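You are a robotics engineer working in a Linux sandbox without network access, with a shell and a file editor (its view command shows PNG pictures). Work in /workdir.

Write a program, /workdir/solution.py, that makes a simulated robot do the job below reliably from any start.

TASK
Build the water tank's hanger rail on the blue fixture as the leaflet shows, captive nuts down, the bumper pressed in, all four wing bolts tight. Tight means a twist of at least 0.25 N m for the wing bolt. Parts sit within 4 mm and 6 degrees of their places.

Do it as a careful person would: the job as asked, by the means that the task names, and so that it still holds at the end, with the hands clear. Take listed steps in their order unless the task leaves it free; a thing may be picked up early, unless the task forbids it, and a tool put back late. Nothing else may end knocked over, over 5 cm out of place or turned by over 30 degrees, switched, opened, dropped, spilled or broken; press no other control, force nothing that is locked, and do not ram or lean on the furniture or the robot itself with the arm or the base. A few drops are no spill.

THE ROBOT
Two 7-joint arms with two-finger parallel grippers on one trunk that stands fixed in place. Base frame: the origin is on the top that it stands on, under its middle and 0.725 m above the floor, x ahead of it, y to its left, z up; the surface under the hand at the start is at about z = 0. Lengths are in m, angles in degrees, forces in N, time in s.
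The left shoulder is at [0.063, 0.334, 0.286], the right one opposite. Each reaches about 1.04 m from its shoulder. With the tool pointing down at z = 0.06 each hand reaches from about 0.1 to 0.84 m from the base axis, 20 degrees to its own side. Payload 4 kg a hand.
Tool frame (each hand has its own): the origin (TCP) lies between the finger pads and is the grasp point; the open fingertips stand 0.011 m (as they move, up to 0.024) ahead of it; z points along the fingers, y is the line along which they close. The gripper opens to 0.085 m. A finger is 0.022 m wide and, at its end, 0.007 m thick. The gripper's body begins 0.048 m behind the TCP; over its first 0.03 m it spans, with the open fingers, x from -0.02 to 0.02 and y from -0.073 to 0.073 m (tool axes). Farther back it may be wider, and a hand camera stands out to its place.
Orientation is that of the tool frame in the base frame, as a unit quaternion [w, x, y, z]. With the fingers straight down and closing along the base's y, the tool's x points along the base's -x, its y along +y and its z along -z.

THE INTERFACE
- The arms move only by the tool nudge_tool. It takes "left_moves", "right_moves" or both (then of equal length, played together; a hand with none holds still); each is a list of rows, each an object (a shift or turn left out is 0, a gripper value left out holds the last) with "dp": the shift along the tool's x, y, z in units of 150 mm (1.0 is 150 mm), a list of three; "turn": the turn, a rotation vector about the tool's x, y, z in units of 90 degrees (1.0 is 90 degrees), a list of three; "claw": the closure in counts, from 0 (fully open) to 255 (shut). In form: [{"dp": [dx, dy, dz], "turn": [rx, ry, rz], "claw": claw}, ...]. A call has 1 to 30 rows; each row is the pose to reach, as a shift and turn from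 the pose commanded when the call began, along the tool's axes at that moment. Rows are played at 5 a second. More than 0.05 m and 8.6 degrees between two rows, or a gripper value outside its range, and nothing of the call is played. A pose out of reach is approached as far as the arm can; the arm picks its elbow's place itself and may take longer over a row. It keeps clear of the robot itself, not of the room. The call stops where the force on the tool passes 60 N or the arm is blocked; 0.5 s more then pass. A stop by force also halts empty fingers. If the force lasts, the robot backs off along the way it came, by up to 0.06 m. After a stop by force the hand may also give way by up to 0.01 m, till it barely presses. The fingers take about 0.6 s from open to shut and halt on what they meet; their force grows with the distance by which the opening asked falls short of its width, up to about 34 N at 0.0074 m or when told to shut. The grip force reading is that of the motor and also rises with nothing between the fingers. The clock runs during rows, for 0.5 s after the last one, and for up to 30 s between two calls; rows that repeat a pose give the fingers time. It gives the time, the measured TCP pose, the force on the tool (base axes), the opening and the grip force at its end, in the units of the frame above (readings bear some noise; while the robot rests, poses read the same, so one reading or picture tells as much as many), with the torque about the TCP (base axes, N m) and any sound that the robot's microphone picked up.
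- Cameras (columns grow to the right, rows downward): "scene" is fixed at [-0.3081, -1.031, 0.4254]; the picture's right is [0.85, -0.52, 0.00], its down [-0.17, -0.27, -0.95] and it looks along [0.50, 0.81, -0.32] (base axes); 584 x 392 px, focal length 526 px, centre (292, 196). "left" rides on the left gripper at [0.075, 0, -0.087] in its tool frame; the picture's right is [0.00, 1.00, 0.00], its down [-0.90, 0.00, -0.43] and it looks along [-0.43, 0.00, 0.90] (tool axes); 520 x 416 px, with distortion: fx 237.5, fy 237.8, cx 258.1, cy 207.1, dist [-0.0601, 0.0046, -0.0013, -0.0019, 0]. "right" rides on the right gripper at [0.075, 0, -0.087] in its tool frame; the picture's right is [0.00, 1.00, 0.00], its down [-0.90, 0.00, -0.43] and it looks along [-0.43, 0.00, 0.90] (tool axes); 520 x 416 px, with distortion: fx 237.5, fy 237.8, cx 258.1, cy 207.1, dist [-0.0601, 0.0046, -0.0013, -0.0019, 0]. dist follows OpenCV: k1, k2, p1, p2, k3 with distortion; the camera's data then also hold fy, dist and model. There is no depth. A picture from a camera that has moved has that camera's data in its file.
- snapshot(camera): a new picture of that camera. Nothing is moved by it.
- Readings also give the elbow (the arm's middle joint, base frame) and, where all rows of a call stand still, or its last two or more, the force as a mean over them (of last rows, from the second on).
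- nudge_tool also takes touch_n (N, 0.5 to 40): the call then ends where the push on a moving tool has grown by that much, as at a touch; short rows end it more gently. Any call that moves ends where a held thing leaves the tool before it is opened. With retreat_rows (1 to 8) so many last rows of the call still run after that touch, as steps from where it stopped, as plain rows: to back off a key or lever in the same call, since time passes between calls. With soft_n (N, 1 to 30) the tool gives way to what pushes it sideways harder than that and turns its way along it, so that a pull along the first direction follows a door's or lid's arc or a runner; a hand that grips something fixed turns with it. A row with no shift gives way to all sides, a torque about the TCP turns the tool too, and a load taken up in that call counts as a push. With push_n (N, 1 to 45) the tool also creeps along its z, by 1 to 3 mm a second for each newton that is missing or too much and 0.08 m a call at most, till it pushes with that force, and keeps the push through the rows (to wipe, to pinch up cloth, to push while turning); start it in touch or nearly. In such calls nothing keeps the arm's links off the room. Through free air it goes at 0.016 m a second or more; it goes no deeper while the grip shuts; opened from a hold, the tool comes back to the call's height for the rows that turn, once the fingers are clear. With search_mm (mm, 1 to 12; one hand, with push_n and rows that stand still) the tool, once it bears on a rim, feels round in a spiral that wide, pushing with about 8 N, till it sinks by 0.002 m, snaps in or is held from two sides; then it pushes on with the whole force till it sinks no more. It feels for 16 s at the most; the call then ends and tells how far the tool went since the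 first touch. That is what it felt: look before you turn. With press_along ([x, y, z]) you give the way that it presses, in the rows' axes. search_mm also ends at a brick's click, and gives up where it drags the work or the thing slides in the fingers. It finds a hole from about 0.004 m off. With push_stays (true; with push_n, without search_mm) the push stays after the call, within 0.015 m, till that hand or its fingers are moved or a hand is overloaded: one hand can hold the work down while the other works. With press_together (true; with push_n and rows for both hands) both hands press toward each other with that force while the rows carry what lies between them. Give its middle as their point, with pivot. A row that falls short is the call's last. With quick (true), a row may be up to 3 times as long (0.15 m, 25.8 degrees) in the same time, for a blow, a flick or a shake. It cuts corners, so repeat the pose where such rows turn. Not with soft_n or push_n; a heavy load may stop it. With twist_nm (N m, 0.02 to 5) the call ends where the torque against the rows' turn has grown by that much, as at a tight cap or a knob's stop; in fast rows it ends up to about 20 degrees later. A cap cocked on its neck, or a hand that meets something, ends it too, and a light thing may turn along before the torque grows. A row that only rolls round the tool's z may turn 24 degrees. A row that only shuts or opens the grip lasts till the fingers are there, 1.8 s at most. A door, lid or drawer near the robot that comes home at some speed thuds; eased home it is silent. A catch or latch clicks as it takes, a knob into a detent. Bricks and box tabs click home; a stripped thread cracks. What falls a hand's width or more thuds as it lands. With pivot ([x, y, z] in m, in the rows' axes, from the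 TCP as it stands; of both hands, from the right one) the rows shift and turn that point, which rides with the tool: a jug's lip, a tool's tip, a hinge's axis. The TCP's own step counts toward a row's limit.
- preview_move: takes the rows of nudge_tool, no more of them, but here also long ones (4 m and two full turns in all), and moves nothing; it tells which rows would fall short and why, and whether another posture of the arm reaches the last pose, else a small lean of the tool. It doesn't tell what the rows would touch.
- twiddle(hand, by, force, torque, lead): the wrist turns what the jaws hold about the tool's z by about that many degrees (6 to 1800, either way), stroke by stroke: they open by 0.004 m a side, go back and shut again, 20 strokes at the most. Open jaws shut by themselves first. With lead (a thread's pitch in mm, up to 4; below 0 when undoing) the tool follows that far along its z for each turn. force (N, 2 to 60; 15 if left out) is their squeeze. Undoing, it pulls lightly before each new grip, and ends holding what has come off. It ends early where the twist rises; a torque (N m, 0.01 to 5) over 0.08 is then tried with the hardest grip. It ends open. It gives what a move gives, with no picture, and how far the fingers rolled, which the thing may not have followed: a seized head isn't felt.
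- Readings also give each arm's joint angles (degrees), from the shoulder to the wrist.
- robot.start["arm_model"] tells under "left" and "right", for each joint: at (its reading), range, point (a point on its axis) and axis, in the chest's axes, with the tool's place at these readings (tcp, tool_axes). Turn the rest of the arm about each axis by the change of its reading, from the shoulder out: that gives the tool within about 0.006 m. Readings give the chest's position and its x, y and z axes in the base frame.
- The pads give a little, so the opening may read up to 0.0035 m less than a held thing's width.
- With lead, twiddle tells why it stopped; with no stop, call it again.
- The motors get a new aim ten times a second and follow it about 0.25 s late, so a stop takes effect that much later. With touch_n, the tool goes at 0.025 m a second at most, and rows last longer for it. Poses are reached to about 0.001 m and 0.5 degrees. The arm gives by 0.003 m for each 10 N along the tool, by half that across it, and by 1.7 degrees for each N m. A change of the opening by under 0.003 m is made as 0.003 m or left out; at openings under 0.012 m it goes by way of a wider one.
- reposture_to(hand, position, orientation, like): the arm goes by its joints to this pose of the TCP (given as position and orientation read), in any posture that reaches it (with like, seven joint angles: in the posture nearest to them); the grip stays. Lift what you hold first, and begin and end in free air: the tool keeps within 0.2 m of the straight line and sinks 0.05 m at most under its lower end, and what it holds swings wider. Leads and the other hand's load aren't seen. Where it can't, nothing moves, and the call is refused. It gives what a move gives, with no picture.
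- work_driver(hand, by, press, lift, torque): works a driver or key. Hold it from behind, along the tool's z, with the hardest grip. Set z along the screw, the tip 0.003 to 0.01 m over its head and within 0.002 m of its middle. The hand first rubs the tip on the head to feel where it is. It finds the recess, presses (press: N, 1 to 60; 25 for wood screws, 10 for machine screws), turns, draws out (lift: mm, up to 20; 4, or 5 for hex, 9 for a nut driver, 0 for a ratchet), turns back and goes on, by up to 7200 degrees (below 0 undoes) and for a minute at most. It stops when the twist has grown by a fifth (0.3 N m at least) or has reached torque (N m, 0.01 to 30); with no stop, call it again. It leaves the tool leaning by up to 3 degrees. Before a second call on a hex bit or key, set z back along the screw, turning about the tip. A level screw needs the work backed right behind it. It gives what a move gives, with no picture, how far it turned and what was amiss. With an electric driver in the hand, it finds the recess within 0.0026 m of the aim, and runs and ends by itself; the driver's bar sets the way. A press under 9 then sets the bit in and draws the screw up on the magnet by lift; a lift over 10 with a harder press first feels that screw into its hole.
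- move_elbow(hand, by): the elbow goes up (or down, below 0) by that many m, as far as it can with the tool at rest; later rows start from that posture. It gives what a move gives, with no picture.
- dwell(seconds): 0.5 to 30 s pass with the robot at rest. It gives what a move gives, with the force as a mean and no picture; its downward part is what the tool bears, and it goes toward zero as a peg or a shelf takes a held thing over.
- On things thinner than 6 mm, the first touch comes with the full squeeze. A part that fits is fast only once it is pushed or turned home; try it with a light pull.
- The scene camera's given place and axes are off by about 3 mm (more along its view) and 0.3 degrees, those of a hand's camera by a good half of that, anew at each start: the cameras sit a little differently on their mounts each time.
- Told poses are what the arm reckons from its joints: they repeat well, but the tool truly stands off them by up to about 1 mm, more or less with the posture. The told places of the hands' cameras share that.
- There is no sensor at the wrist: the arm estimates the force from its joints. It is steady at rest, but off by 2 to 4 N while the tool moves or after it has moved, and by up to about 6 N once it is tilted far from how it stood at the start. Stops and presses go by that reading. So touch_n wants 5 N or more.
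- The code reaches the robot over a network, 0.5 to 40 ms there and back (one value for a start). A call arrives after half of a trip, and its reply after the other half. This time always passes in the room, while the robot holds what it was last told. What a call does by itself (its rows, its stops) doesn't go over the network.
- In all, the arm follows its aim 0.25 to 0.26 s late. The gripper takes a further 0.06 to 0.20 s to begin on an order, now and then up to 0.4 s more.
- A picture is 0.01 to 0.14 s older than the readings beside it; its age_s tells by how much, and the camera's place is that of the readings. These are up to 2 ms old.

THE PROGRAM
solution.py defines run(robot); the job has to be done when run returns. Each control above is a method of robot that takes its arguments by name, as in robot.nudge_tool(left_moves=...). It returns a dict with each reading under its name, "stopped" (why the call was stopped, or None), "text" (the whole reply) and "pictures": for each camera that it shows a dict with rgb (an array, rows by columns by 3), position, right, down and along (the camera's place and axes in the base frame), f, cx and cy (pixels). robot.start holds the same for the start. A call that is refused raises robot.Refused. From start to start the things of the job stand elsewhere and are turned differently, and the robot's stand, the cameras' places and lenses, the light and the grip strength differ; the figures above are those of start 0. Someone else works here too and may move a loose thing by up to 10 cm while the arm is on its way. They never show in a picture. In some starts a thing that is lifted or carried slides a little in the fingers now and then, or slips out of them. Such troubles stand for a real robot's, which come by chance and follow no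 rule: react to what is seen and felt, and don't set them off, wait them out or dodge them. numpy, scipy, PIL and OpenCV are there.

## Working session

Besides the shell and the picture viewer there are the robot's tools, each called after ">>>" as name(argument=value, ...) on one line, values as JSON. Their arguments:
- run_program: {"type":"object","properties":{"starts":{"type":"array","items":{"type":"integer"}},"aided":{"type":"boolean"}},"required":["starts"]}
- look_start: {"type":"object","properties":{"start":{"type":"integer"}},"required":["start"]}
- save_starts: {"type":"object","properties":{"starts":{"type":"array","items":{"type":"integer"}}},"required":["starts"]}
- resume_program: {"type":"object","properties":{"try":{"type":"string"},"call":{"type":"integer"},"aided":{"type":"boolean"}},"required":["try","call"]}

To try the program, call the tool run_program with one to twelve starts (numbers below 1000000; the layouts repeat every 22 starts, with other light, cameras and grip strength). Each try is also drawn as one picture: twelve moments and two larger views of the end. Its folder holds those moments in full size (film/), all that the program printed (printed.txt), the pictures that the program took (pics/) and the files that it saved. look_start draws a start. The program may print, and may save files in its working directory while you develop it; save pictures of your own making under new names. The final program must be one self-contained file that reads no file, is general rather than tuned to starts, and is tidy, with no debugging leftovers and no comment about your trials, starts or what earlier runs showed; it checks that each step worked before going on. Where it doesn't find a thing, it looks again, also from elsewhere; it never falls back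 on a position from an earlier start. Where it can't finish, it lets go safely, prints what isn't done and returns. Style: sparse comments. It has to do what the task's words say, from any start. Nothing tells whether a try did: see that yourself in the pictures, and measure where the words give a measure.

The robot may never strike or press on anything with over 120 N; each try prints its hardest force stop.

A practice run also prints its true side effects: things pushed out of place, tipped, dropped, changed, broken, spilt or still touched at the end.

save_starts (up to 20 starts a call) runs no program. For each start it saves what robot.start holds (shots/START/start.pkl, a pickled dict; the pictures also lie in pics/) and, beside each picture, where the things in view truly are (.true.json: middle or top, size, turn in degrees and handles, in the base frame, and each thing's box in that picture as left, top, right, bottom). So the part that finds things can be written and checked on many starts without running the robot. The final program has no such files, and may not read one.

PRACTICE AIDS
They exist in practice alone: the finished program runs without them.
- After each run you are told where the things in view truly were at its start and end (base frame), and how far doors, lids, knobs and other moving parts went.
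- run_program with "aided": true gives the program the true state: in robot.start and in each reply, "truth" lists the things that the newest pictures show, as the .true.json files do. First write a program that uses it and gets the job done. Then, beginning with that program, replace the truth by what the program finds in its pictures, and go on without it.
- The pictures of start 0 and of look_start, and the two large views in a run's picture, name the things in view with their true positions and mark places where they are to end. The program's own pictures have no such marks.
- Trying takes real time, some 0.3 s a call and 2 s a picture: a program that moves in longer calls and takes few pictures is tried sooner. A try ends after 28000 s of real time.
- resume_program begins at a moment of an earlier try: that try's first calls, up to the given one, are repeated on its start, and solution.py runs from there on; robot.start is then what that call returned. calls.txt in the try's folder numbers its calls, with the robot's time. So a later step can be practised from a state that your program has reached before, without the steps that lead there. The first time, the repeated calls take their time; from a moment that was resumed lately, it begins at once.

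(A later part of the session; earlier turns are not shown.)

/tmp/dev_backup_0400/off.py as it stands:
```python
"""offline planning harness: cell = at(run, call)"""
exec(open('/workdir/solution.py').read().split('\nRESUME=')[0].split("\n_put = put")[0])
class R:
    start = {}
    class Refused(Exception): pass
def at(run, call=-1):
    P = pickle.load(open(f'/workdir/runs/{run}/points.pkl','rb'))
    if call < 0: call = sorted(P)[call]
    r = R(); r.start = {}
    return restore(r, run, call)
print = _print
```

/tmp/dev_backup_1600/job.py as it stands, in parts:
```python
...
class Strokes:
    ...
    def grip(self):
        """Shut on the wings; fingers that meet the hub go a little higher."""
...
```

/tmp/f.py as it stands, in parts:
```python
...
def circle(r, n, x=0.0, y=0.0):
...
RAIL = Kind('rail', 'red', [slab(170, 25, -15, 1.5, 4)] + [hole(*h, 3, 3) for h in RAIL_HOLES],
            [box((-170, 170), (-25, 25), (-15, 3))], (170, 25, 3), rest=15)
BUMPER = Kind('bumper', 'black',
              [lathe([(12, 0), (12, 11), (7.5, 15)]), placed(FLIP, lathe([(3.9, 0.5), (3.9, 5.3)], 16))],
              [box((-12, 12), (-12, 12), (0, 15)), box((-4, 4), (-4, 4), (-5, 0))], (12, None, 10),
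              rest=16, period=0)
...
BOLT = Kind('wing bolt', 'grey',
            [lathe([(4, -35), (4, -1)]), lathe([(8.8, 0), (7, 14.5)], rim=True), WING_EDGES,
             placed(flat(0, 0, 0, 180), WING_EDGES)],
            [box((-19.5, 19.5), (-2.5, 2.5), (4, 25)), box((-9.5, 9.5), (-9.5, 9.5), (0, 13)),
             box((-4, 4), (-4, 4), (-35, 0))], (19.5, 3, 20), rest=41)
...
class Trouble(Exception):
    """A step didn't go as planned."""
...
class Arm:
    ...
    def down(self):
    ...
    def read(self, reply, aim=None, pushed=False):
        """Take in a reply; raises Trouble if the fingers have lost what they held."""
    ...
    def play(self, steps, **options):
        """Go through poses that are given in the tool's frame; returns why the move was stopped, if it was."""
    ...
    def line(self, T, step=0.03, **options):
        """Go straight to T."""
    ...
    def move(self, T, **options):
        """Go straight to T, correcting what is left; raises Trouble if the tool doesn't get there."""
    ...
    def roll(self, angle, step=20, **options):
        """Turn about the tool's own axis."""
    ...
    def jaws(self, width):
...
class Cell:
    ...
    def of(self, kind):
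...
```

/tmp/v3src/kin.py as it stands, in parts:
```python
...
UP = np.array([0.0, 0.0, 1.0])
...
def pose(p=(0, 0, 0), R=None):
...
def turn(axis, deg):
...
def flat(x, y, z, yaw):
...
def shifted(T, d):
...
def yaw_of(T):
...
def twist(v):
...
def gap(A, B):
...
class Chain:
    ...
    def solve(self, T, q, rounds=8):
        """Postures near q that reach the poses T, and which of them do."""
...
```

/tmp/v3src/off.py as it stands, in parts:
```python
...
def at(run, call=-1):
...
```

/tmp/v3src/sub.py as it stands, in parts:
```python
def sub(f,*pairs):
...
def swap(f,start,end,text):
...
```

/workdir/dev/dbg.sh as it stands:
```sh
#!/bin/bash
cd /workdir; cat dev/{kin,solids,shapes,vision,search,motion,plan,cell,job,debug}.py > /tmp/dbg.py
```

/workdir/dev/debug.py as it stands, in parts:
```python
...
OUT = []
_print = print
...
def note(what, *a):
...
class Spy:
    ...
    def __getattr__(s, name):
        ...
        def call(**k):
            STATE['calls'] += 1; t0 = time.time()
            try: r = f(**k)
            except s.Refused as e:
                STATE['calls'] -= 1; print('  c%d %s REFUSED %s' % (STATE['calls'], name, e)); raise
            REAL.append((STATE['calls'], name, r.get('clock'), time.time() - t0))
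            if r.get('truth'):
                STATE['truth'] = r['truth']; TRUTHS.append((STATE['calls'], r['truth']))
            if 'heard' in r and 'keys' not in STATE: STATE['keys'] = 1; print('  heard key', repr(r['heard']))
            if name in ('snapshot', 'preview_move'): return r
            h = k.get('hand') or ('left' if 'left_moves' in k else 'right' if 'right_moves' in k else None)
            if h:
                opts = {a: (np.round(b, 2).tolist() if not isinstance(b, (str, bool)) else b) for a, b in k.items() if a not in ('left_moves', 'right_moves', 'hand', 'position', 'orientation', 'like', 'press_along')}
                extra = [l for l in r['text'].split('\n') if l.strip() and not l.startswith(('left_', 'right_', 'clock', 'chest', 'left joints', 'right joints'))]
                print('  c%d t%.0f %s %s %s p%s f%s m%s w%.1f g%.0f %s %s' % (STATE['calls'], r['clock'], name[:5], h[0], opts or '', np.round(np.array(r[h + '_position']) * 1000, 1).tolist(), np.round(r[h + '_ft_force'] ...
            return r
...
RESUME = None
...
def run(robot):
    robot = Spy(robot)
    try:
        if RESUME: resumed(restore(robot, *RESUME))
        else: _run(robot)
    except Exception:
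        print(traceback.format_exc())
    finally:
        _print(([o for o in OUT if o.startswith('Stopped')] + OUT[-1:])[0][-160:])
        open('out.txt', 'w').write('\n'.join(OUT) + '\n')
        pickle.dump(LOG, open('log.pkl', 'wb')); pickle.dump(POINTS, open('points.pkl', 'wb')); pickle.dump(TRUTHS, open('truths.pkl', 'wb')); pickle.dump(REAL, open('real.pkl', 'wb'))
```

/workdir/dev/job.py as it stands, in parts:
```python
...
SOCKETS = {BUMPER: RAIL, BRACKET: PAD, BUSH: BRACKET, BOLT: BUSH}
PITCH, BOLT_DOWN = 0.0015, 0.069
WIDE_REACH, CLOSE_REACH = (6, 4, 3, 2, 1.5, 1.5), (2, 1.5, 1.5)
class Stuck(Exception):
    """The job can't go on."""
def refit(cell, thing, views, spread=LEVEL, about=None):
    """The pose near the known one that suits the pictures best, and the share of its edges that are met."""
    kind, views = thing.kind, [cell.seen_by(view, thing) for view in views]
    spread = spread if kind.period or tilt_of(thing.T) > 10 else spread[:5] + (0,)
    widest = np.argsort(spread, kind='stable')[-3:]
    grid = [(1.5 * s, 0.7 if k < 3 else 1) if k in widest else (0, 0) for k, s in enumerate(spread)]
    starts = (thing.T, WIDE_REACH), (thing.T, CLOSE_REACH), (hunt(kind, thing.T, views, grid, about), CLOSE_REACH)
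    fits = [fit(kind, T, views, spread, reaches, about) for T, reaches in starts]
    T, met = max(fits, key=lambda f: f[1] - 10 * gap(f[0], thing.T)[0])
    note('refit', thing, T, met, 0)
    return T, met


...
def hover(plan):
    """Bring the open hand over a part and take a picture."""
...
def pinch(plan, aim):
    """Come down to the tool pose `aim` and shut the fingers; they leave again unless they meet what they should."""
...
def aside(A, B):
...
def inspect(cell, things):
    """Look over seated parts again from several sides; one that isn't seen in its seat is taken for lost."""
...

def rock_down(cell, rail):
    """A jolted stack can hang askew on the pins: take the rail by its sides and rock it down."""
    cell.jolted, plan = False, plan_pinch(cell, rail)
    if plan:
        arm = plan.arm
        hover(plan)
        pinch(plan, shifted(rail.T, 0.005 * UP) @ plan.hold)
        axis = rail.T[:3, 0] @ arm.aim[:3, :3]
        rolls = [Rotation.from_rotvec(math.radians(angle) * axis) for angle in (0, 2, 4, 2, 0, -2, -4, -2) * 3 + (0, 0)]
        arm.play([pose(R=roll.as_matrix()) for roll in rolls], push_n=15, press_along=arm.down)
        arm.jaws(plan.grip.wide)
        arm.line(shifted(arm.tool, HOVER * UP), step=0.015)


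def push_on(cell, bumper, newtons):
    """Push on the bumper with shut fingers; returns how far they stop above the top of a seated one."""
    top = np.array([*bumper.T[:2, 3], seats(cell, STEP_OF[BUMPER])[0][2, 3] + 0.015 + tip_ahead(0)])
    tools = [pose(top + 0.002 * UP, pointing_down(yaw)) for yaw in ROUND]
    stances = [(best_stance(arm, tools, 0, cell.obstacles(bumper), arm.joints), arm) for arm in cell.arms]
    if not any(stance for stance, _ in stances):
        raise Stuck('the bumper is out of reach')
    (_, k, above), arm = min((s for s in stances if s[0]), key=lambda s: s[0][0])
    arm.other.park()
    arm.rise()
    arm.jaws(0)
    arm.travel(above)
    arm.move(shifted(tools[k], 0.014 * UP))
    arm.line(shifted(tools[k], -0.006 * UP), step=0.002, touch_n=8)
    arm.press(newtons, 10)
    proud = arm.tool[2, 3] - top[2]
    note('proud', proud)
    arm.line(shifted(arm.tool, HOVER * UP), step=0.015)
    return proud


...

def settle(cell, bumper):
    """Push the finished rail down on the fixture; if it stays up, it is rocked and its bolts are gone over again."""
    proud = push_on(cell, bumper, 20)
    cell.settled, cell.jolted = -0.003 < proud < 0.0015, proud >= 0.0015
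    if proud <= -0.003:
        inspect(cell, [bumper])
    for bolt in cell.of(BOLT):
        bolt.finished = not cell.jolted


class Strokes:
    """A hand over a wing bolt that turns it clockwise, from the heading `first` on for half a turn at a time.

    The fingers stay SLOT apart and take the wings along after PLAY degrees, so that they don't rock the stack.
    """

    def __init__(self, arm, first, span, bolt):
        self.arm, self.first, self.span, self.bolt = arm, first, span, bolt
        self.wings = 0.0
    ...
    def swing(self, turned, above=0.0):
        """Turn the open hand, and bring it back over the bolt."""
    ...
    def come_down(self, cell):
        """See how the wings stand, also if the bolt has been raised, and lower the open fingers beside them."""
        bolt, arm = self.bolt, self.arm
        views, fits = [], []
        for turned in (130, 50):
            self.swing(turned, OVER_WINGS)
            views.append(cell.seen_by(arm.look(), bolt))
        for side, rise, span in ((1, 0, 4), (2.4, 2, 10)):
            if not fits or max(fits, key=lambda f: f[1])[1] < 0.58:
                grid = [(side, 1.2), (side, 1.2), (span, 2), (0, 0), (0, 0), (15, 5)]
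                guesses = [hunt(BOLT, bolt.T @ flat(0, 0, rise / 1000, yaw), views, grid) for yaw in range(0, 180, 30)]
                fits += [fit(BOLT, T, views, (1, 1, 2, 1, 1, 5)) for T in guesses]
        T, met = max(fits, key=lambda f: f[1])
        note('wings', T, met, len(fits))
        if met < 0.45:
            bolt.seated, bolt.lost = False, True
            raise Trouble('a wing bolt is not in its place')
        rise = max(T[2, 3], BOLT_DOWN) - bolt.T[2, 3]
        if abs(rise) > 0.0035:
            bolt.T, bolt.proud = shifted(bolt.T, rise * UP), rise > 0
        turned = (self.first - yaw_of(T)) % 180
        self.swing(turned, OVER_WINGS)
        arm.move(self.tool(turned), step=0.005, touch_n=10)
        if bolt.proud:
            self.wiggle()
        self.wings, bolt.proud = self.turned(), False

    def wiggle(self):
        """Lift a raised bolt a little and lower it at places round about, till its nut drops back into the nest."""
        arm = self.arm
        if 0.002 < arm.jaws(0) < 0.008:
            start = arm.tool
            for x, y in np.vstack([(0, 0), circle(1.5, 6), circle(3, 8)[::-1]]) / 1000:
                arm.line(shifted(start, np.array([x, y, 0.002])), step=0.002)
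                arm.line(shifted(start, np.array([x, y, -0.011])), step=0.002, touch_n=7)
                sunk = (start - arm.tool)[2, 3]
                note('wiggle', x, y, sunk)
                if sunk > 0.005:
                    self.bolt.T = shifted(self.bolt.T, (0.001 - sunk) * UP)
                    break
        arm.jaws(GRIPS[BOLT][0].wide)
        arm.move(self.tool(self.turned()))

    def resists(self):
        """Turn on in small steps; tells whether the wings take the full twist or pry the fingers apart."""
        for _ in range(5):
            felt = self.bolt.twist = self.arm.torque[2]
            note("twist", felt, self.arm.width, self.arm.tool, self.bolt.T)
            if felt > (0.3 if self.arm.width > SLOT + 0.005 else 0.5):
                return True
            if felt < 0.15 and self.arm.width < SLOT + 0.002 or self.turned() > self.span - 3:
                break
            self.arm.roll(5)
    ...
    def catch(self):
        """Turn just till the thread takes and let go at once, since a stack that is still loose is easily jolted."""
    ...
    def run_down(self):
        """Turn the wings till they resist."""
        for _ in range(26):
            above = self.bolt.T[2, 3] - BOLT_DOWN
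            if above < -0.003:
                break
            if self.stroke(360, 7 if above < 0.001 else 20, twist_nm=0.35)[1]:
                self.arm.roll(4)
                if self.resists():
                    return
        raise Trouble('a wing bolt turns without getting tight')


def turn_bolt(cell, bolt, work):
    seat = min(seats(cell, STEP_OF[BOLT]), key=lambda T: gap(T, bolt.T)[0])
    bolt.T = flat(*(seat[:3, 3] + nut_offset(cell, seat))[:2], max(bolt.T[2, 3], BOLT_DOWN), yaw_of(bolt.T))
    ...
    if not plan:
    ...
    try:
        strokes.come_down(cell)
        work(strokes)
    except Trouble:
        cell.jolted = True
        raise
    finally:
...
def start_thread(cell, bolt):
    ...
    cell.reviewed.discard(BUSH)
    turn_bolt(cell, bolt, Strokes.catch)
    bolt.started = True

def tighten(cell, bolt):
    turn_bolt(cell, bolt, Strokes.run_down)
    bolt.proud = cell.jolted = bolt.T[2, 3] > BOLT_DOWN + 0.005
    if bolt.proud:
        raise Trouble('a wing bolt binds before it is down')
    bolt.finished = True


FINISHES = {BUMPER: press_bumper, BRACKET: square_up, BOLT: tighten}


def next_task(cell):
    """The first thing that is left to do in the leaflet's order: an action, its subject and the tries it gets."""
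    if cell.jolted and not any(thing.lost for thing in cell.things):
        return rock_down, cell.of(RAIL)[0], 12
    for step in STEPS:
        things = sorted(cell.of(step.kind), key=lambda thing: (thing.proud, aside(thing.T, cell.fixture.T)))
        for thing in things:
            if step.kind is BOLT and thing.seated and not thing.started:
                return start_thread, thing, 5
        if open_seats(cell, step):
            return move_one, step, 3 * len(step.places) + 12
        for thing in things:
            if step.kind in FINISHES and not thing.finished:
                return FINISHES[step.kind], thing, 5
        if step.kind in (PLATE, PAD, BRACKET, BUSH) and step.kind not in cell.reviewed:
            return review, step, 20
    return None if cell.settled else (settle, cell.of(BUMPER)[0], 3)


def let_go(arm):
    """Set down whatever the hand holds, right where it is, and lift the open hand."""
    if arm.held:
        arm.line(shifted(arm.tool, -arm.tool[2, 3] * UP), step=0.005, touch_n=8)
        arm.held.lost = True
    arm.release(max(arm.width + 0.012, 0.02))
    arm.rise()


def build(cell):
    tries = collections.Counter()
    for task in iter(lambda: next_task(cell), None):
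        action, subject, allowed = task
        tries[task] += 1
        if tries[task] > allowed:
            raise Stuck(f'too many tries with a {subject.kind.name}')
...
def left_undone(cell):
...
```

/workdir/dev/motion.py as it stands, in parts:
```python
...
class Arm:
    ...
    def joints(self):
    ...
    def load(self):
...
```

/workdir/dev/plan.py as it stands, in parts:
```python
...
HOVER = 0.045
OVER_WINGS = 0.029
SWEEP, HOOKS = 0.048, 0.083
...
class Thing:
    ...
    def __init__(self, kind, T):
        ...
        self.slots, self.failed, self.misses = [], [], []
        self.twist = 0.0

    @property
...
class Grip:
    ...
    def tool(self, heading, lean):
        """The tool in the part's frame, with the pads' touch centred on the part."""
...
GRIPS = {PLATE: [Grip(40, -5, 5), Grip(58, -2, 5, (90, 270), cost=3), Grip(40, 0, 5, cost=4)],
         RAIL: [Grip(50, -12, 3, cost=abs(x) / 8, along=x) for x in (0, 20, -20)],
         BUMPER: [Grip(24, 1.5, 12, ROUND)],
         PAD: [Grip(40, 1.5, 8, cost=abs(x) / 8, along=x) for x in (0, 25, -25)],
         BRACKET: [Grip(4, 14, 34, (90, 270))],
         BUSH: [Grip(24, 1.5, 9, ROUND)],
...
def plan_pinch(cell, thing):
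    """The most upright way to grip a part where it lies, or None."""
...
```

```bash
cd /workdir; cat dev/sub.py; mkdir -p /tmp/v4src; cp dev/*.py /tmp/v4src/; python3 - <<'E'
exec(open('/workdir/dev/sub.py').read())
swap('job.py', 'def rock_down(cell, rail):', 'def push_on(', '''def rock_down(cell):
    """Take the rail by its sides and rock it round on the pins while pushing it down."""
    rail = cell.of(RAIL)[0]
    plan = plan_pinch(cell, rail)
    if plan:
        arm = plan.arm
        hover(plan)
        pinch(plan, shifted(rail.T, 0.005 * UP) @ plan.hold)
        axes = arm.aim[:3, :3].T @ rail.T[:3, :3]
        sways = [pose(axes @ (0.0025 * x, 0.0025 * y, 0), axes @ turn('x', 4 * y) @ axes.T) for x, y in circle(1, 12)]
        arm.play([np.eye(4)] * 3 + sways * 2 + [np.eye(4)] * 3, push_n=15, press_along=arm.down)
        arm.jaws(plan.grip.wide)
        arm.line(shifted(arm.tool, HOVER * UP), step=0.015)


''')
swap('job.py', 'def settle(cell, bumper):', 'class Strokes:', '')
sub('job.py',
("raise Stuck('the bumper is out of reach')", "raise Trouble('the bumper is out of reach')"),
('''        rise = max(T[2, 3], BOLT_DOWN) - bolt.T[2, 3]
        if abs(rise) > 0.0035:
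            bolt.T, bolt.proud = shifted(bolt.T, rise * UP), rise > 0
        turned = (self.first - yaw_of(T)) % 180
        self.swing(turned, OVER_WINGS)
        arm.move(self.tool(turned), step=0.005, touch_n=10)
        if bolt.proud:
            self.wiggle()
        self.wings, bolt.proud = self.turned(), False

    def wiggle(self):
        """Lift a raised bolt a little and lower it at places round about, till its nut drops back into the nest."""
        arm = self.arm
        if 0.002 < arm.jaws(0) < 0.008:
            start = arm.tool
            for x, y in np.vstack([(0, 0), circle(1.5, 6), circle(3, 8)[::-1]]) / 1000:
                arm.line(shifted(start, np.array([x, y, 0.002])), step=0.002)
                arm.line(shifted(start, np.array([x, y, -0.011])), step=0.002, touch_n=7)
                sunk = (start - arm.tool)[2, 3]
                note('wiggle', x, y, sunk)
                if sunk > 0.005:
                    self.bolt.T = shifted(self.bolt.T, (0.001 - sunk) * UP)
                    break
        arm.jaws(GRIPS[BOLT][0].wide)
        arm.move(self.tool(self.turned()))
''', '''        rise = max(T[2, 3], BOLT_DOWN) - bolt.T[2, 3]
        bolt.proud = rise > 0.0035 and not (cell.settled or cell.jolted)
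        if bolt.proud:
            raise Trouble('a wing bolt has been raised')
        if abs(rise) > 0.0035:
            bolt.T = shifted(bolt.T, rise * UP)
        for off in (0, 45, -45, 90):
            self.wings = (self.first - yaw_of(T) + off) % 180
            self.swing(self.wings, OVER_WINGS)
            with contextlib.suppress(Trouble):
                return arm.move(self.tool(self.wings), step=0.005, touch_n=10)
            arm.move(self.tool(self.wings, OVER_WINGS))
        raise Trouble('the fingers do not get beside a wing bolt')

    def undo(self):
        """Turn the wings back by nearly two turns."""
        for _ in range(4):
            if self.arm.jaws(0) < 0.002:
                break
            self.arm.roll(-self.turned(), 15)
            self.arm.jaws(SWEEP)
            self.swing(180)

    def wiggle(self):
        """Lift the bolt a little and lower it at places round about, till its nut drops back into the nest."""
        arm = self.arm
        if arm.jaws(0) > 0.002:
            start = arm.tool
            for x, y in np.vstack([(0, 0), circle(3, 8)]) / 1000:
                arm.line(shifted(start, np.array([x, y, 0.002])), step=0.002)
                arm.line(shifted(start, np.array([x, y, -0.011])), step=0.002, touch_n=7)
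                note('wiggle', x, y, (start - arm.tool)[2, 3])
                if (start - arm.tool)[2, 3] > 0.0015:
                    break
'''),
('''def turn_bolt(cell, bolt, work):
''', '''@contextlib.contextmanager
def hand_on(cell, bolt):
    """Bring a hand down beside a bolt's wings, and take it away afterwards."""
'''),
('''        strokes.come_down(cell)
        work(strokes)
''', '''        strokes.come_down(cell)
        cell.settled = False
        yield strokes
'''),
('''    turn_bolt(cell, bolt, Strokes.catch)
''', '''    with hand_on(cell, bolt) as strokes:
        strokes.catch()
'''),
('''    turn_bolt(cell, bolt, Strokes.run_down)
''', '''    with hand_on(cell, bolt) as strokes:
        strokes.run_down()
'''),
('''    bolt.finished = True


FINISHES''', '''    bolt.finished = True


def free_nut(cell, bolt, lift):
    """Slacken a bolt of a stack that hangs `lift` too high, and feel with it for its nut's nest."""
    height = bolt.T[2, 3]
    bolt.freed += 1
    bolt.T = flat(*bolt.T[:2, 3], max(height, BOLT_DOWN + lift), yaw_of(bolt.T))
    try:
        with hand_on(cell, bolt) as strokes:
            if bolt.twist > 0.25 or height < BOLT_DOWN + 0.002:
                bolt.twist, height = 0.0, BOLT_DOWN + 2 * PITCH
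                strokes.undo()
            strokes.wiggle()
    finally:
        bolt.T = flat(*bolt.T[:2, 3], height, yaw_of(bolt.T))


def settle(cell, bumper):
    """Push the stack down on the fixture. After a jolt it can hang on the pins, or by a nut on the rim of a nest."""
    cell.jolted = False
    bolts = [bolt for bolt in cell.of(BOLT) if bolt.seated and bolt.started]
    lift = push_on(cell, bumper, 20)
    if lift >= 0.0015:
        for bolt in bolts:
            bolt.finished = False
        rock_down(cell)
        lift = push_on(cell, bumper, 20)
    cell.settled = -0.003 < lift < 0.0015
    if lift <= -0.003:
        inspect(cell, [bumper])
    elif cell.settled:
        for bolt in bolts:
            bolt.freed = 0
    elif any(bolt.freed < 2 for bolt in bolts):
        cell.jolted = True
        free_nut(cell, min(bolts, key=lambda bolt: (bolt.freed, not bolt.proud, aside(bolt.T, bumper.T))), lift)


FINISHES'''),
('''    if cell.jolted and not any(thing.lost for thing in cell.things):
        return rock_down, cell.of(RAIL)[0], 12
''', '''    bumper = cell.of(BUMPER)[0]
    if cell.jolted and bumper.seated and bumper.finished and not any(thing.lost for thing in cell.things):
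        return settle, bumper, 20
'''),
("return None if cell.settled else (settle, cell.of(BUMPER)[0], 3)", "return None if cell.settled else (settle, bumper, 20)"),
("return FINISHES[step.kind], thing, 5", "return FINISHES[step.kind], thing, 6"),
("key=lambda thing: (thing.proud, aside(thing.T, cell.fixture.T)))", "key=lambda thing: aside(thing.T, cell.fixture.T))"),
)
sub('plan.py', ("        self.twist = 0.0\n", "        self.twist, self.freed = 0.0, 0\n"))
E
grep -n "def turn\b" -A8 dev/kin.py; grep -n "def pose" -A8 dev/kin.py; python3 dev/fin.py /tmp/f.py
```

```text
def sub(f,*pairs):
    f='/workdir/dev/'+f; s=open(f).read()
    for a,b in pairs:
        assert s.count(a)==1,(f,a,s.count(a))
        s=s.replace(a,b)
    open(f,'w').write(s)
def swap(f,start,end,text):
    f='/workdir/dev/'+f; s=open(f).read()
    a=s.index(start); b=s.index(end,a+1) if end else len(s)
    open(f,'w').write(s[:a]+text+s[b:])
34:def turn(axis, deg):
35-    return Rotation.from_euler(axis, deg, degrees=True).as_matrix()
36-
37-
38-def flat(x, y, z, yaw):
39-    return pose((x, y, z), turn('z', yaw))
40-
41-
42-def inv(T):
26:def pose(p=(0, 0, 0), R=None):
27-    T = np.eye(4)
28-    T[:3, 3] = p
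29-    if R is not None:
30-        T[:3, :3] = R
31-    return T
32-
33-
34-def turn(axis, deg):
undefined set()
2308 lines
```

```bash
cd /workdir; python3 - <<'E'
exec(open('/workdir/dev/sub.py').read())
sub('job.py',
('''    def undo(self):
        """Turn the wings back by nearly two turns."""
        for _ in range(4):
''', '''    def undo(self, turns):
        """Grip the wings and turn them back, by this many turns at the most."""
        for _ in range(int(2 * turns)):
'''),
('''                bolt.twist, height = 0.0, BOLT_DOWN + 2 * PITCH
                strokes.undo()
''', '''                turns = float(np.clip((BOLT_TAKEN - height) / PITCH, 0, 2))
                bolt.twist, height = 0.0, height + turns * PITCH
                strokes.undo(turns)
'''),
("PITCH, BOLT_DOWN = 0.0015, 0.069", "PITCH, BOLT_TAKEN, BOLT_DOWN = 0.0015, 0.077, 0.069"))
sub('debug.py', ("if RESUME: resumed", "if RESUME and robot.start['clock'] > 100: resumed"))
E
echo "RESUME=('071_start221',1064)" > dev/x2.py; python3 dev/fin.py /tmp/f.py; dev/mk.sh dev/x2.py; tail -3 solution.py; sed -n '1060,1066p' runs/071_start221/calls.txt | cut -c1-200; nproc; free -g; df -h /workdir | tail -1
```

```text
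undefined set()
2309 lines
        open('out.txt', 'w').write('\n'.join(OUT) + '\n')
        pickle.dump(LOG, open('log.pkl', 'wb')); pickle.dump(POINTS, open('points.pkl', 'wb')); pickle.dump(TRUTHS, open('truths.pkl', 'wb')); pickle.dump(REAL, open('real.pkl', 'wb'))
RESUME=('071_start221',1064)
1060 2353.0 s nudge_tool
1061 2354.1 s nudge_tool
1062 2355.2 s nudge_tool
1063 2356.1 s nudge_tool
1064 2357.3 s nudge_tool
1065 2358.4 s nudge_tool
1066 2361.1 s reposture_to
2
               total        used        free      shared  buff/cache   available
Mem:               3           0           3           0           0           3
Swap:              0           0           0
/dev/vda        252G  7.5G   74G  10% /
```

```bash
cd /workdir; cat dev/fake.py dev/dr.py; head -30 dev/th3.py; sed -n 1,80p dev/kin.py | head -120
```

```text
_put = put
CHANCE = {PLATE: 0.25, RAIL: 0.3, BUMPER: 0.5, PAD: 0.3, BRACKET: 0.3, BUSH: 0.3, BOLT: 0.3}
def put(cell, plan, step):
    thing, arm = plan.thing, plan.arm
    rng = STATE.setdefault('rng', np.random.default_rng(int(abs(cell.of(BOARD)[0].T[0, 3]) * 1e7)))
    if not thing.strayed and not thing.failed and rng.random() < CHANCE[thing.kind]:
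        if rng.random() < 0.4: arm.line(shifted(arm.tool, rng.uniform(0, 0.05) * UP))
        else:
            arm.rise(); arm.line(shifted(arm.tool, (plan.goal - thing.T)[:3, 3] * (1, 1, 0) * rng.uniform(0.05, 0.6)))
        print('* FAKE', thing.kind.name, fmt(thing.T))
        D = pose((rng.uniform(-.007, .007), rng.uniform(-.007, .007), 0))
        arm.read(arm.robot.nudge_tool(**{arm.name + '_moves': [{'claw': int(255 * (1 - (arm.width + 0.012) / 0.0852)), 'dp': (D[:3, 3] / 0.15).tolist()}, {}, {}]}), arm.aim)
        arm.jaws(0)
    return _put(cell, plan, step)
FINISHES[BOLT] = lambda cell, bolt: setattr(bolt, 'finished', True)
exec(open('/workdir/dev/tv.py').read())
def drops(runs):
    for r in runs:
        V=job(r); P=pickle.load(open(f'/workdir/runs/{r}/points.pkl','rb'))
        for c,p in P.items():
            if 'drop' in p: yield r,c,p,[V[i] for i in p['drop']['pics']]
if __name__=='__main__':
    ims=[]
    for r,c,p,V in drops(sys.argv[1:]):
        d=p['drop']
        if d['truth']:
            v=V[-1]; uv=v.project(np.array(d['truth']['centre']))
            ims.append(draw(v,[],1.6,(uv,130,110),label='%s c%d'%(r[-1],c),mask=False))
    tile(ims,9)
exec(open('/workdir/dev/off.py').read())
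import sys
def setq(cell,arm,q,w=None):
    cell.reply=dict(cell.reply); cell.reply[arm.name+'_joint angles']=q
    T=arm.chain.forward(q)[0][0]; x,y,z,ww=Rotation.from_matrix(T[:3,:3]).as_quat()
    cell.reply[arm.name+'_position']=T[:3,3]; cell.reply[arm.name+'_orientation']=[ww,x,y,z]
    if w: cell.reply[arm.name+'_grip_width']=w
def park(cell,arm):
    arm.parked=False; arm.travel=lambda q: setq(cell,arm,q); arm.park()
rng=np.random.default_rng(1)
POSES={PLATE:[(FLIP,5)],BUSH:[(FLIP,9),(pose(R=turn('x',75)),11)],BUMPER:[(FLIP,15),(pose(R=turn('x',90)),12)],BOLT:[(pose(R=turn('x',-85)@turn('z',22)),8.5),(pose(R=turn('x',-85)@turn('z',-22)),8.5)],PAD:[(FLIP,8),(pose(R=turn('x',90)),20)],BRACKET:[(pose(R=turn('x',90)),20),(pose(R=turn('y',155.5)),31)]}
run,kind=sys.argv[1],[k for k in POSES if sys.argv[2] in k.name][0]
step=next(s for s in STEPS if s.kind is kind)
P=pickle.load(open(f'/workdir/runs/{run}/points.pkl','rb'))
for c in sorted(P):
    cell=at(run,c)
    if next_task(cell)[1] is step: break
thing=cell.of(kind)[0]; y=cell.fixture.T[1,3]; goals=open_seats(cell,step)
for n in range(int(sys.argv[3])):
    D,z=POSES[kind][n%len(POSES[kind])]
    while True:
        thing.T=flat(rng.uniform(0.08,0.42),y+rng.uniform(-0.42,0.42),z/1000,rng.uniform(0,360))@D
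        if cell.free(thing,thing,0.002): break
    for a in cell.arms: a.held=None
    for a in cell.arms: park(cell,a)
    t0=time.time()
    goal=[goals[n%len(goals)]]
    p=plan_direct(cell,[thing],goal); how='direct'
    if not p: p=plan_relay(cell,thing,goal); how='relay'
    if p: print(fmt(thing.T),how,p.lean); continue
"""Builds the water tank's hanger rail on the blue fixture.

The hand cameras find the parts by their edges. They are stacked in the leaflet's order, each checked in a
picture; a part that has been moved or has slipped is searched for and taken up again.
"""
import collections
import contextlib
import copy
import functools
import itertools
import math
import re

import cv2
import numpy as np
from scipy.optimize import linear_sum_assignment
from scipy.sparse.csgraph import dijkstra
from scipy.spatial.transform import Rotation

HANDS = ('left', 'right')
UP = np.array([0.0, 0.0, 1.0])


# ---------------------------------------------------------------- poses

def pose(p=(0, 0, 0), R=None):
    T = np.eye(4)
    T[:3, 3] = p
    if R is not None:
        T[:3, :3] = R
    return T


def turn(axis, deg):
    return Rotation.from_euler(axis, deg, degrees=True).as_matrix()


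def flat(x, y, z, yaw):
    return pose((x, y, z), turn('z', yaw))


def inv(T):
    return pose(-T[:3, :3].T @ T[:3, 3], T[:3, :3].T)


def apply(T, pts):
    return np.asarray(pts, float) @ T[:3, :3].T + T[:3, 3]


def shifted(T, d):
    return pose(T[:3, 3] + d, T[:3, :3])


def yaw_of(T):
    return math.degrees(math.atan2(T[1, 0], T[0, 0]))


def tilt_of(T):
    return math.degrees(math.acos(np.clip(T[2, 2], -1, 1)))


def rotvec(R):
    return Rotation.from_matrix(R).as_rotvec()


def twist(v):
    return pose(v[:3], Rotation.from_rotvec(v[3:]).as_matrix())


def gap(A, B):
    return (float(np.linalg.norm(A[:3, 3] - B[:3, 3])),
            math.degrees(np.linalg.norm(rotvec(A[:3, :3].T @ B[:3, :3]))))


def between(A, B, t):
    R = A[:3, :3] @ Rotation.from_rotvec(t * rotvec(A[:3, :3].T @ B[:3, :3])).as_matrix()
    return pose(A[:3, 3] + t * (B[:3, 3] - A[:3, 3]), R)


def wrap(deg, period=360.0):
```

```bash
cd /workdir; cat dev/off.py; cat > dev/mock.py <<'E'
exec(open('/workdir/dev/off.py').read())
import sys
cell = at('071_start221', 1064)
L = pickle.load(open('/workdir/runs/071_start221/log.pkl', 'rb'))
class Mock:
    class Refused(Exception): pass
    n = 0
    def set(s, name, T, q=None):
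        arm = next(a for a in cell.arms if a.name == name)
        r = dict(cell.reply); x, y, z, w = Rotation.from_matrix(T[:3, :3]).as_quat()
        r[name + '_position'] = T[:3, 3]; r[name + '_orientation'] = [w, x, y, z]
        r[name + '_joint angles'] = q if q is not None else arm.chain.solve(T[None], arm.joints[None], 30)[0][0]
        r['stopped'] = None; r['heard'] = None
        return r
    def nudge_tool(s, **k):
        name = 'left' if 'left_moves' in k else 'right'; arm = next(a for a in cell.arms if a.name == name)
        rows = k[name + '_moves']; assert 1 <= len(rows) <= 30
        prev = np.eye(4)
        for row in rows:
            D = twist(np.r_[np.array(row.get('dp', [0, 0, 0])) * .15, np.array(row.get('turn', [0, 0, 0])) * np.pi / 2])
            far, ang = gap(prev, D); assert far < .05 and ang < (8.6 if 'dp' in row else 24), (far, ang); prev = D
        import json; json.dumps(k)
        T = arm.tool @ D
        if 'push_n' in k and arm.width < 0.002: T[2, 3] = 0.0886 + LIFT.pop(0)
        r = s.set(name, T)
        for row in rows:
            if 'claw' in row: r[name + '_grip_width'] = max(0.0852 * (1 - row['claw'] / 255), HOLD[0] if T[2, 3] < 0.125 and row['claw'] == 255 and arm.width > 0.01 and arm.width < .06 else 0.05 if T[2,3] < .07 else 0)
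        if 'twist_nm' in k: r['stopped'] = 'torque'
        r[name + '_torque'] = [0, 0, 0.6]
        s.n += 1
        return r
    def reposture_to(s, hand, position, orientation, like):
        w, x, y, z = orientation
        return s.set(hand, pose(position, Rotation.from_quat([x, y, z, w]).as_matrix()), np.array(like))
    def dwell(s, seconds): return cell.reply
    def snapshot(s, camera): return {'pictures': {camera: L[149]['picture']}}
HOLD = [0.0044]; LIFT = [0.007, 0.006, 0.005, 0.005, 0.004, 0.0, 0, 0, 0]
m = Mock(); m.start = cell.robot.start; cell.robot = m
for a in cell.arms: a.robot = m
fit = lambda kind, T, *a, **k: (T, 0.8)
hunt = lambda kind, T, *a, **k: T
try: build(cell)
finally: _print('\n'.join(o for o in OUT if 'wiggle' not in o)); _print(left_undone(cell), m.n, [(b.T[2,3], b.freed) for b in cell.of(BOLT)])
E
python3 dev/mock.py 2>&1 | tail -60
```

```text
"""offline planning harness: cell = at(run, call)"""
exec(open('/tmp/dbg.py').read().split('\nRESUME=')[0].split("\n_put = put")[0])
class R:
    start = {}
    class Refused(Exception): pass
def at(run, call=-1):
    P = pickle.load(open(f'/workdir/runs/{run}/points.pkl','rb'))
    if call < 0: call = sorted(P)[call]
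    r = R(); r.start = {}
    return restore(r, run, call)
print = _print
* checkpoint 1064
* [c1064 p-1] proud 0.0070
* checkpoint 1064
* checkpoint 1064
* [c1064 p2] wings (209.5 259.4 69.0|84.4 t0.0) 0.8000 6
* [c1064 p2] twist 0.6000 0.0140 (209.5 259.4 110.8|-97.0 t180.0) (209.5 259.4 68.4|-70.0 t0.0)
* checkpoint 1064
* [c1064 p4] wings (209.7 169.3 69.0|157.2 t0.0) 0.8000 6
* [c1064 p4] twist 0.6000 0.0140 (209.7 169.3 110.8|-18.0 t180.0) (209.7 169.3 68.4|9.0 t0.0)
* checkpoint 1064
* [c1064 p6] wings (209.4 349.3 69.0|96.9 t0.0) 0.8000 6
* [c1064 p6] twist 0.6000 0.0140 (209.4 349.3 110.8|-81.0 t180.0) (209.4 349.3 68.4|-54.0 t0.0)
* checkpoint 1064
* [c1064 p8] wings (209.6 80.3 69.0|27.2 t0.0) 0.8000 6
* [c1064 p8] twist 0.6000 0.0140 (209.6 80.3 110.8|-27.0 t180.0) (209.6 80.3 68.9|0.0 t0.0)
* checkpoint 1064
* [c1064 p8] proud 0.0060
* checkpoint 1064
* checkpoint 1064
* [c1064 p11] wings (209.5 259.4 69.0|-70.0 t0.0) 0.8000 6
* [c1064 p11] twist 0.6000 0.0140 (209.5 259.4 110.8|-97.0 t180.0) (209.5 259.4 69.0|-70.0 t0.0)
* checkpoint 1064
* [c1064 p13] wings (209.7 169.3 69.0|9.0 t0.0) 0.8000 6
* [c1064 p13] twist 0.6000 0.0140 (209.7 169.3 110.8|-18.0 t180.0) (209.7 169.3 68.2|9.0 t0.0)
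* checkpoint 1064
* [c1064 p15] wings (209.4 349.3 69.0|-54.0 t0.0) 0.8000 6
* [c1064 p15] twist 0.6000 0.0140 (209.4 349.3 110.8|-81.0 t180.0) (209.4 349.3 68.2|-54.0 t0.0)
* checkpoint 1064
* [c1064 p17] wings (209.6 80.3 69.0|0.0 t0.0) 0.8000 6
* [c1064 p17] twist 0.6000 0.0140 (209.6 80.3 110.8|-27.0 t180.0) (209.6 80.3 68.2|0.0 t0.0)
* checkpoint 1064
* [c1064 p17] proud 0.0050
* checkpoint 1064
* checkpoint 1064
* [c1064 p20] wings (209.5 259.4 69.0|-70.0 t0.0) 0.8000 6
* [c1064 p20] twist 0.6000 0.0140 (209.5 259.4 110.8|-97.0 t180.0) (209.5 259.4 69.0|-70.0 t0.0)
* checkpoint 1064
* [c1064 p22] wings (209.7 169.3 69.0|9.0 t0.0) 0.8000 6
* [c1064 p22] twist 0.6000 0.0140 (209.7 169.3 110.8|-18.0 t180.0) (209.7 169.3 68.2|9.0 t0.0)
* checkpoint 1064
* [c1064 p24] wings (209.4 349.3 69.0|-54.0 t0.0) 0.8000 6
* [c1064 p24] twist 0.6000 0.0140 (209.4 349.3 110.8|-81.0 t180.0) (209.4 349.3 68.2|-54.0 t0.0)
* checkpoint 1064
* [c1064 p26] wings (209.6 80.3 69.0|0.0 t0.0) 0.8000 6
* [c1064 p26] twist 0.6000 0.0140 (209.6 80.3 110.8|-27.0 t180.0) (209.6 80.3 68.2|0.0 t0.0)

Traceback (most recent call last):
  File "/workdir/dev/mock.py", line 42, in <module>
    try: build(cell)
         ~~~~~^^^^^^
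  File "<string>", line 2215, in build
Stuck: too many tries with a bumper

During handling of the above exception, another exception occurred:

Traceback (most recent call last):
  File "/workdir/dev/mock.py", line 43, in <module>
    finally: _print('\n'.join(o for o in OUT if 'wiggle' not in o)); _print(left_undone(cell), m.n, [(b.T[2,3], b.freed) for b in cell.of(BOLT)])
                                                                                                                ^^^^^^^
AttributeError: 'Thing' object has no attribute 'freed'
```

```bash
cd /workdir; dev/dbg.sh; python3 dev/mock.py 2>&1 | tail -60
```

```text
* checkpoint 1064
* [c1064 p-1] proud 0.0070
* [c1064 p0] proud 0.0060
* [c1064 p2] wings (209.5 259.4 75.0|84.4 t0.0) 0.8000 6
* [c1064 p2] wiggle 0.0000 0.0000 0.0110
* checkpoint 1064
* [c1064 p2] proud 0.0050
* [c1064 p3] proud 0.0050
* [c1064 p5] wings (209.7 169.3 74.0|157.2 t0.0) 0.8000 6
* [c1064 p5] wiggle 0.0000 0.0000 0.0110
* checkpoint 1064
* [c1064 p5] proud 0.0040
* [c1064 p6] proud -0.0000
* checkpoint 1064
* [c1064 p8] wings (209.5 259.4 72.0|84.4 t0.0) 0.8000 6
* [c1064 p8] twist 0.6000 0.0140 (209.5 259.4 113.7|-97.0 t180.0) (209.5 259.4 71.3|-70.0 t0.0)
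* checkpoint 1064
* [c1064 p10] wings (209.7 169.3 71.8|157.2 t0.0) 0.8000 6
* [c1064 p10] twist 0.6000 0.0140 (209.7 169.3 113.6|-18.0 t180.0) (209.7 169.3 71.2|9.0 t0.0)
* checkpoint 1064
* [c1064 p12] wings (209.4 349.3 69.0|96.9 t0.0) 0.8000 6
* [c1064 p12] twist 0.6000 0.0140 (209.4 349.3 110.8|-81.0 t180.0) (209.4 349.3 68.4|-54.0 t0.0)
* checkpoint 1064
* [c1064 p14] wings (209.6 80.3 69.0|27.2 t0.0) 0.8000 6
* [c1064 p14] twist 0.6000 0.0140 (209.6 80.3 110.8|-27.0 t180.0) (209.6 80.3 68.9|0.0 t0.0)
* checkpoint 1064
* [c1064 p14] proud -0.0000

[] 184 [(np.float64(0.07122569184061656), 0), (np.float64(0.06837124699354104), 0), (np.float64(0.06888649093404405), 0), (np.float64(0.07133129512468563), 0)]
```

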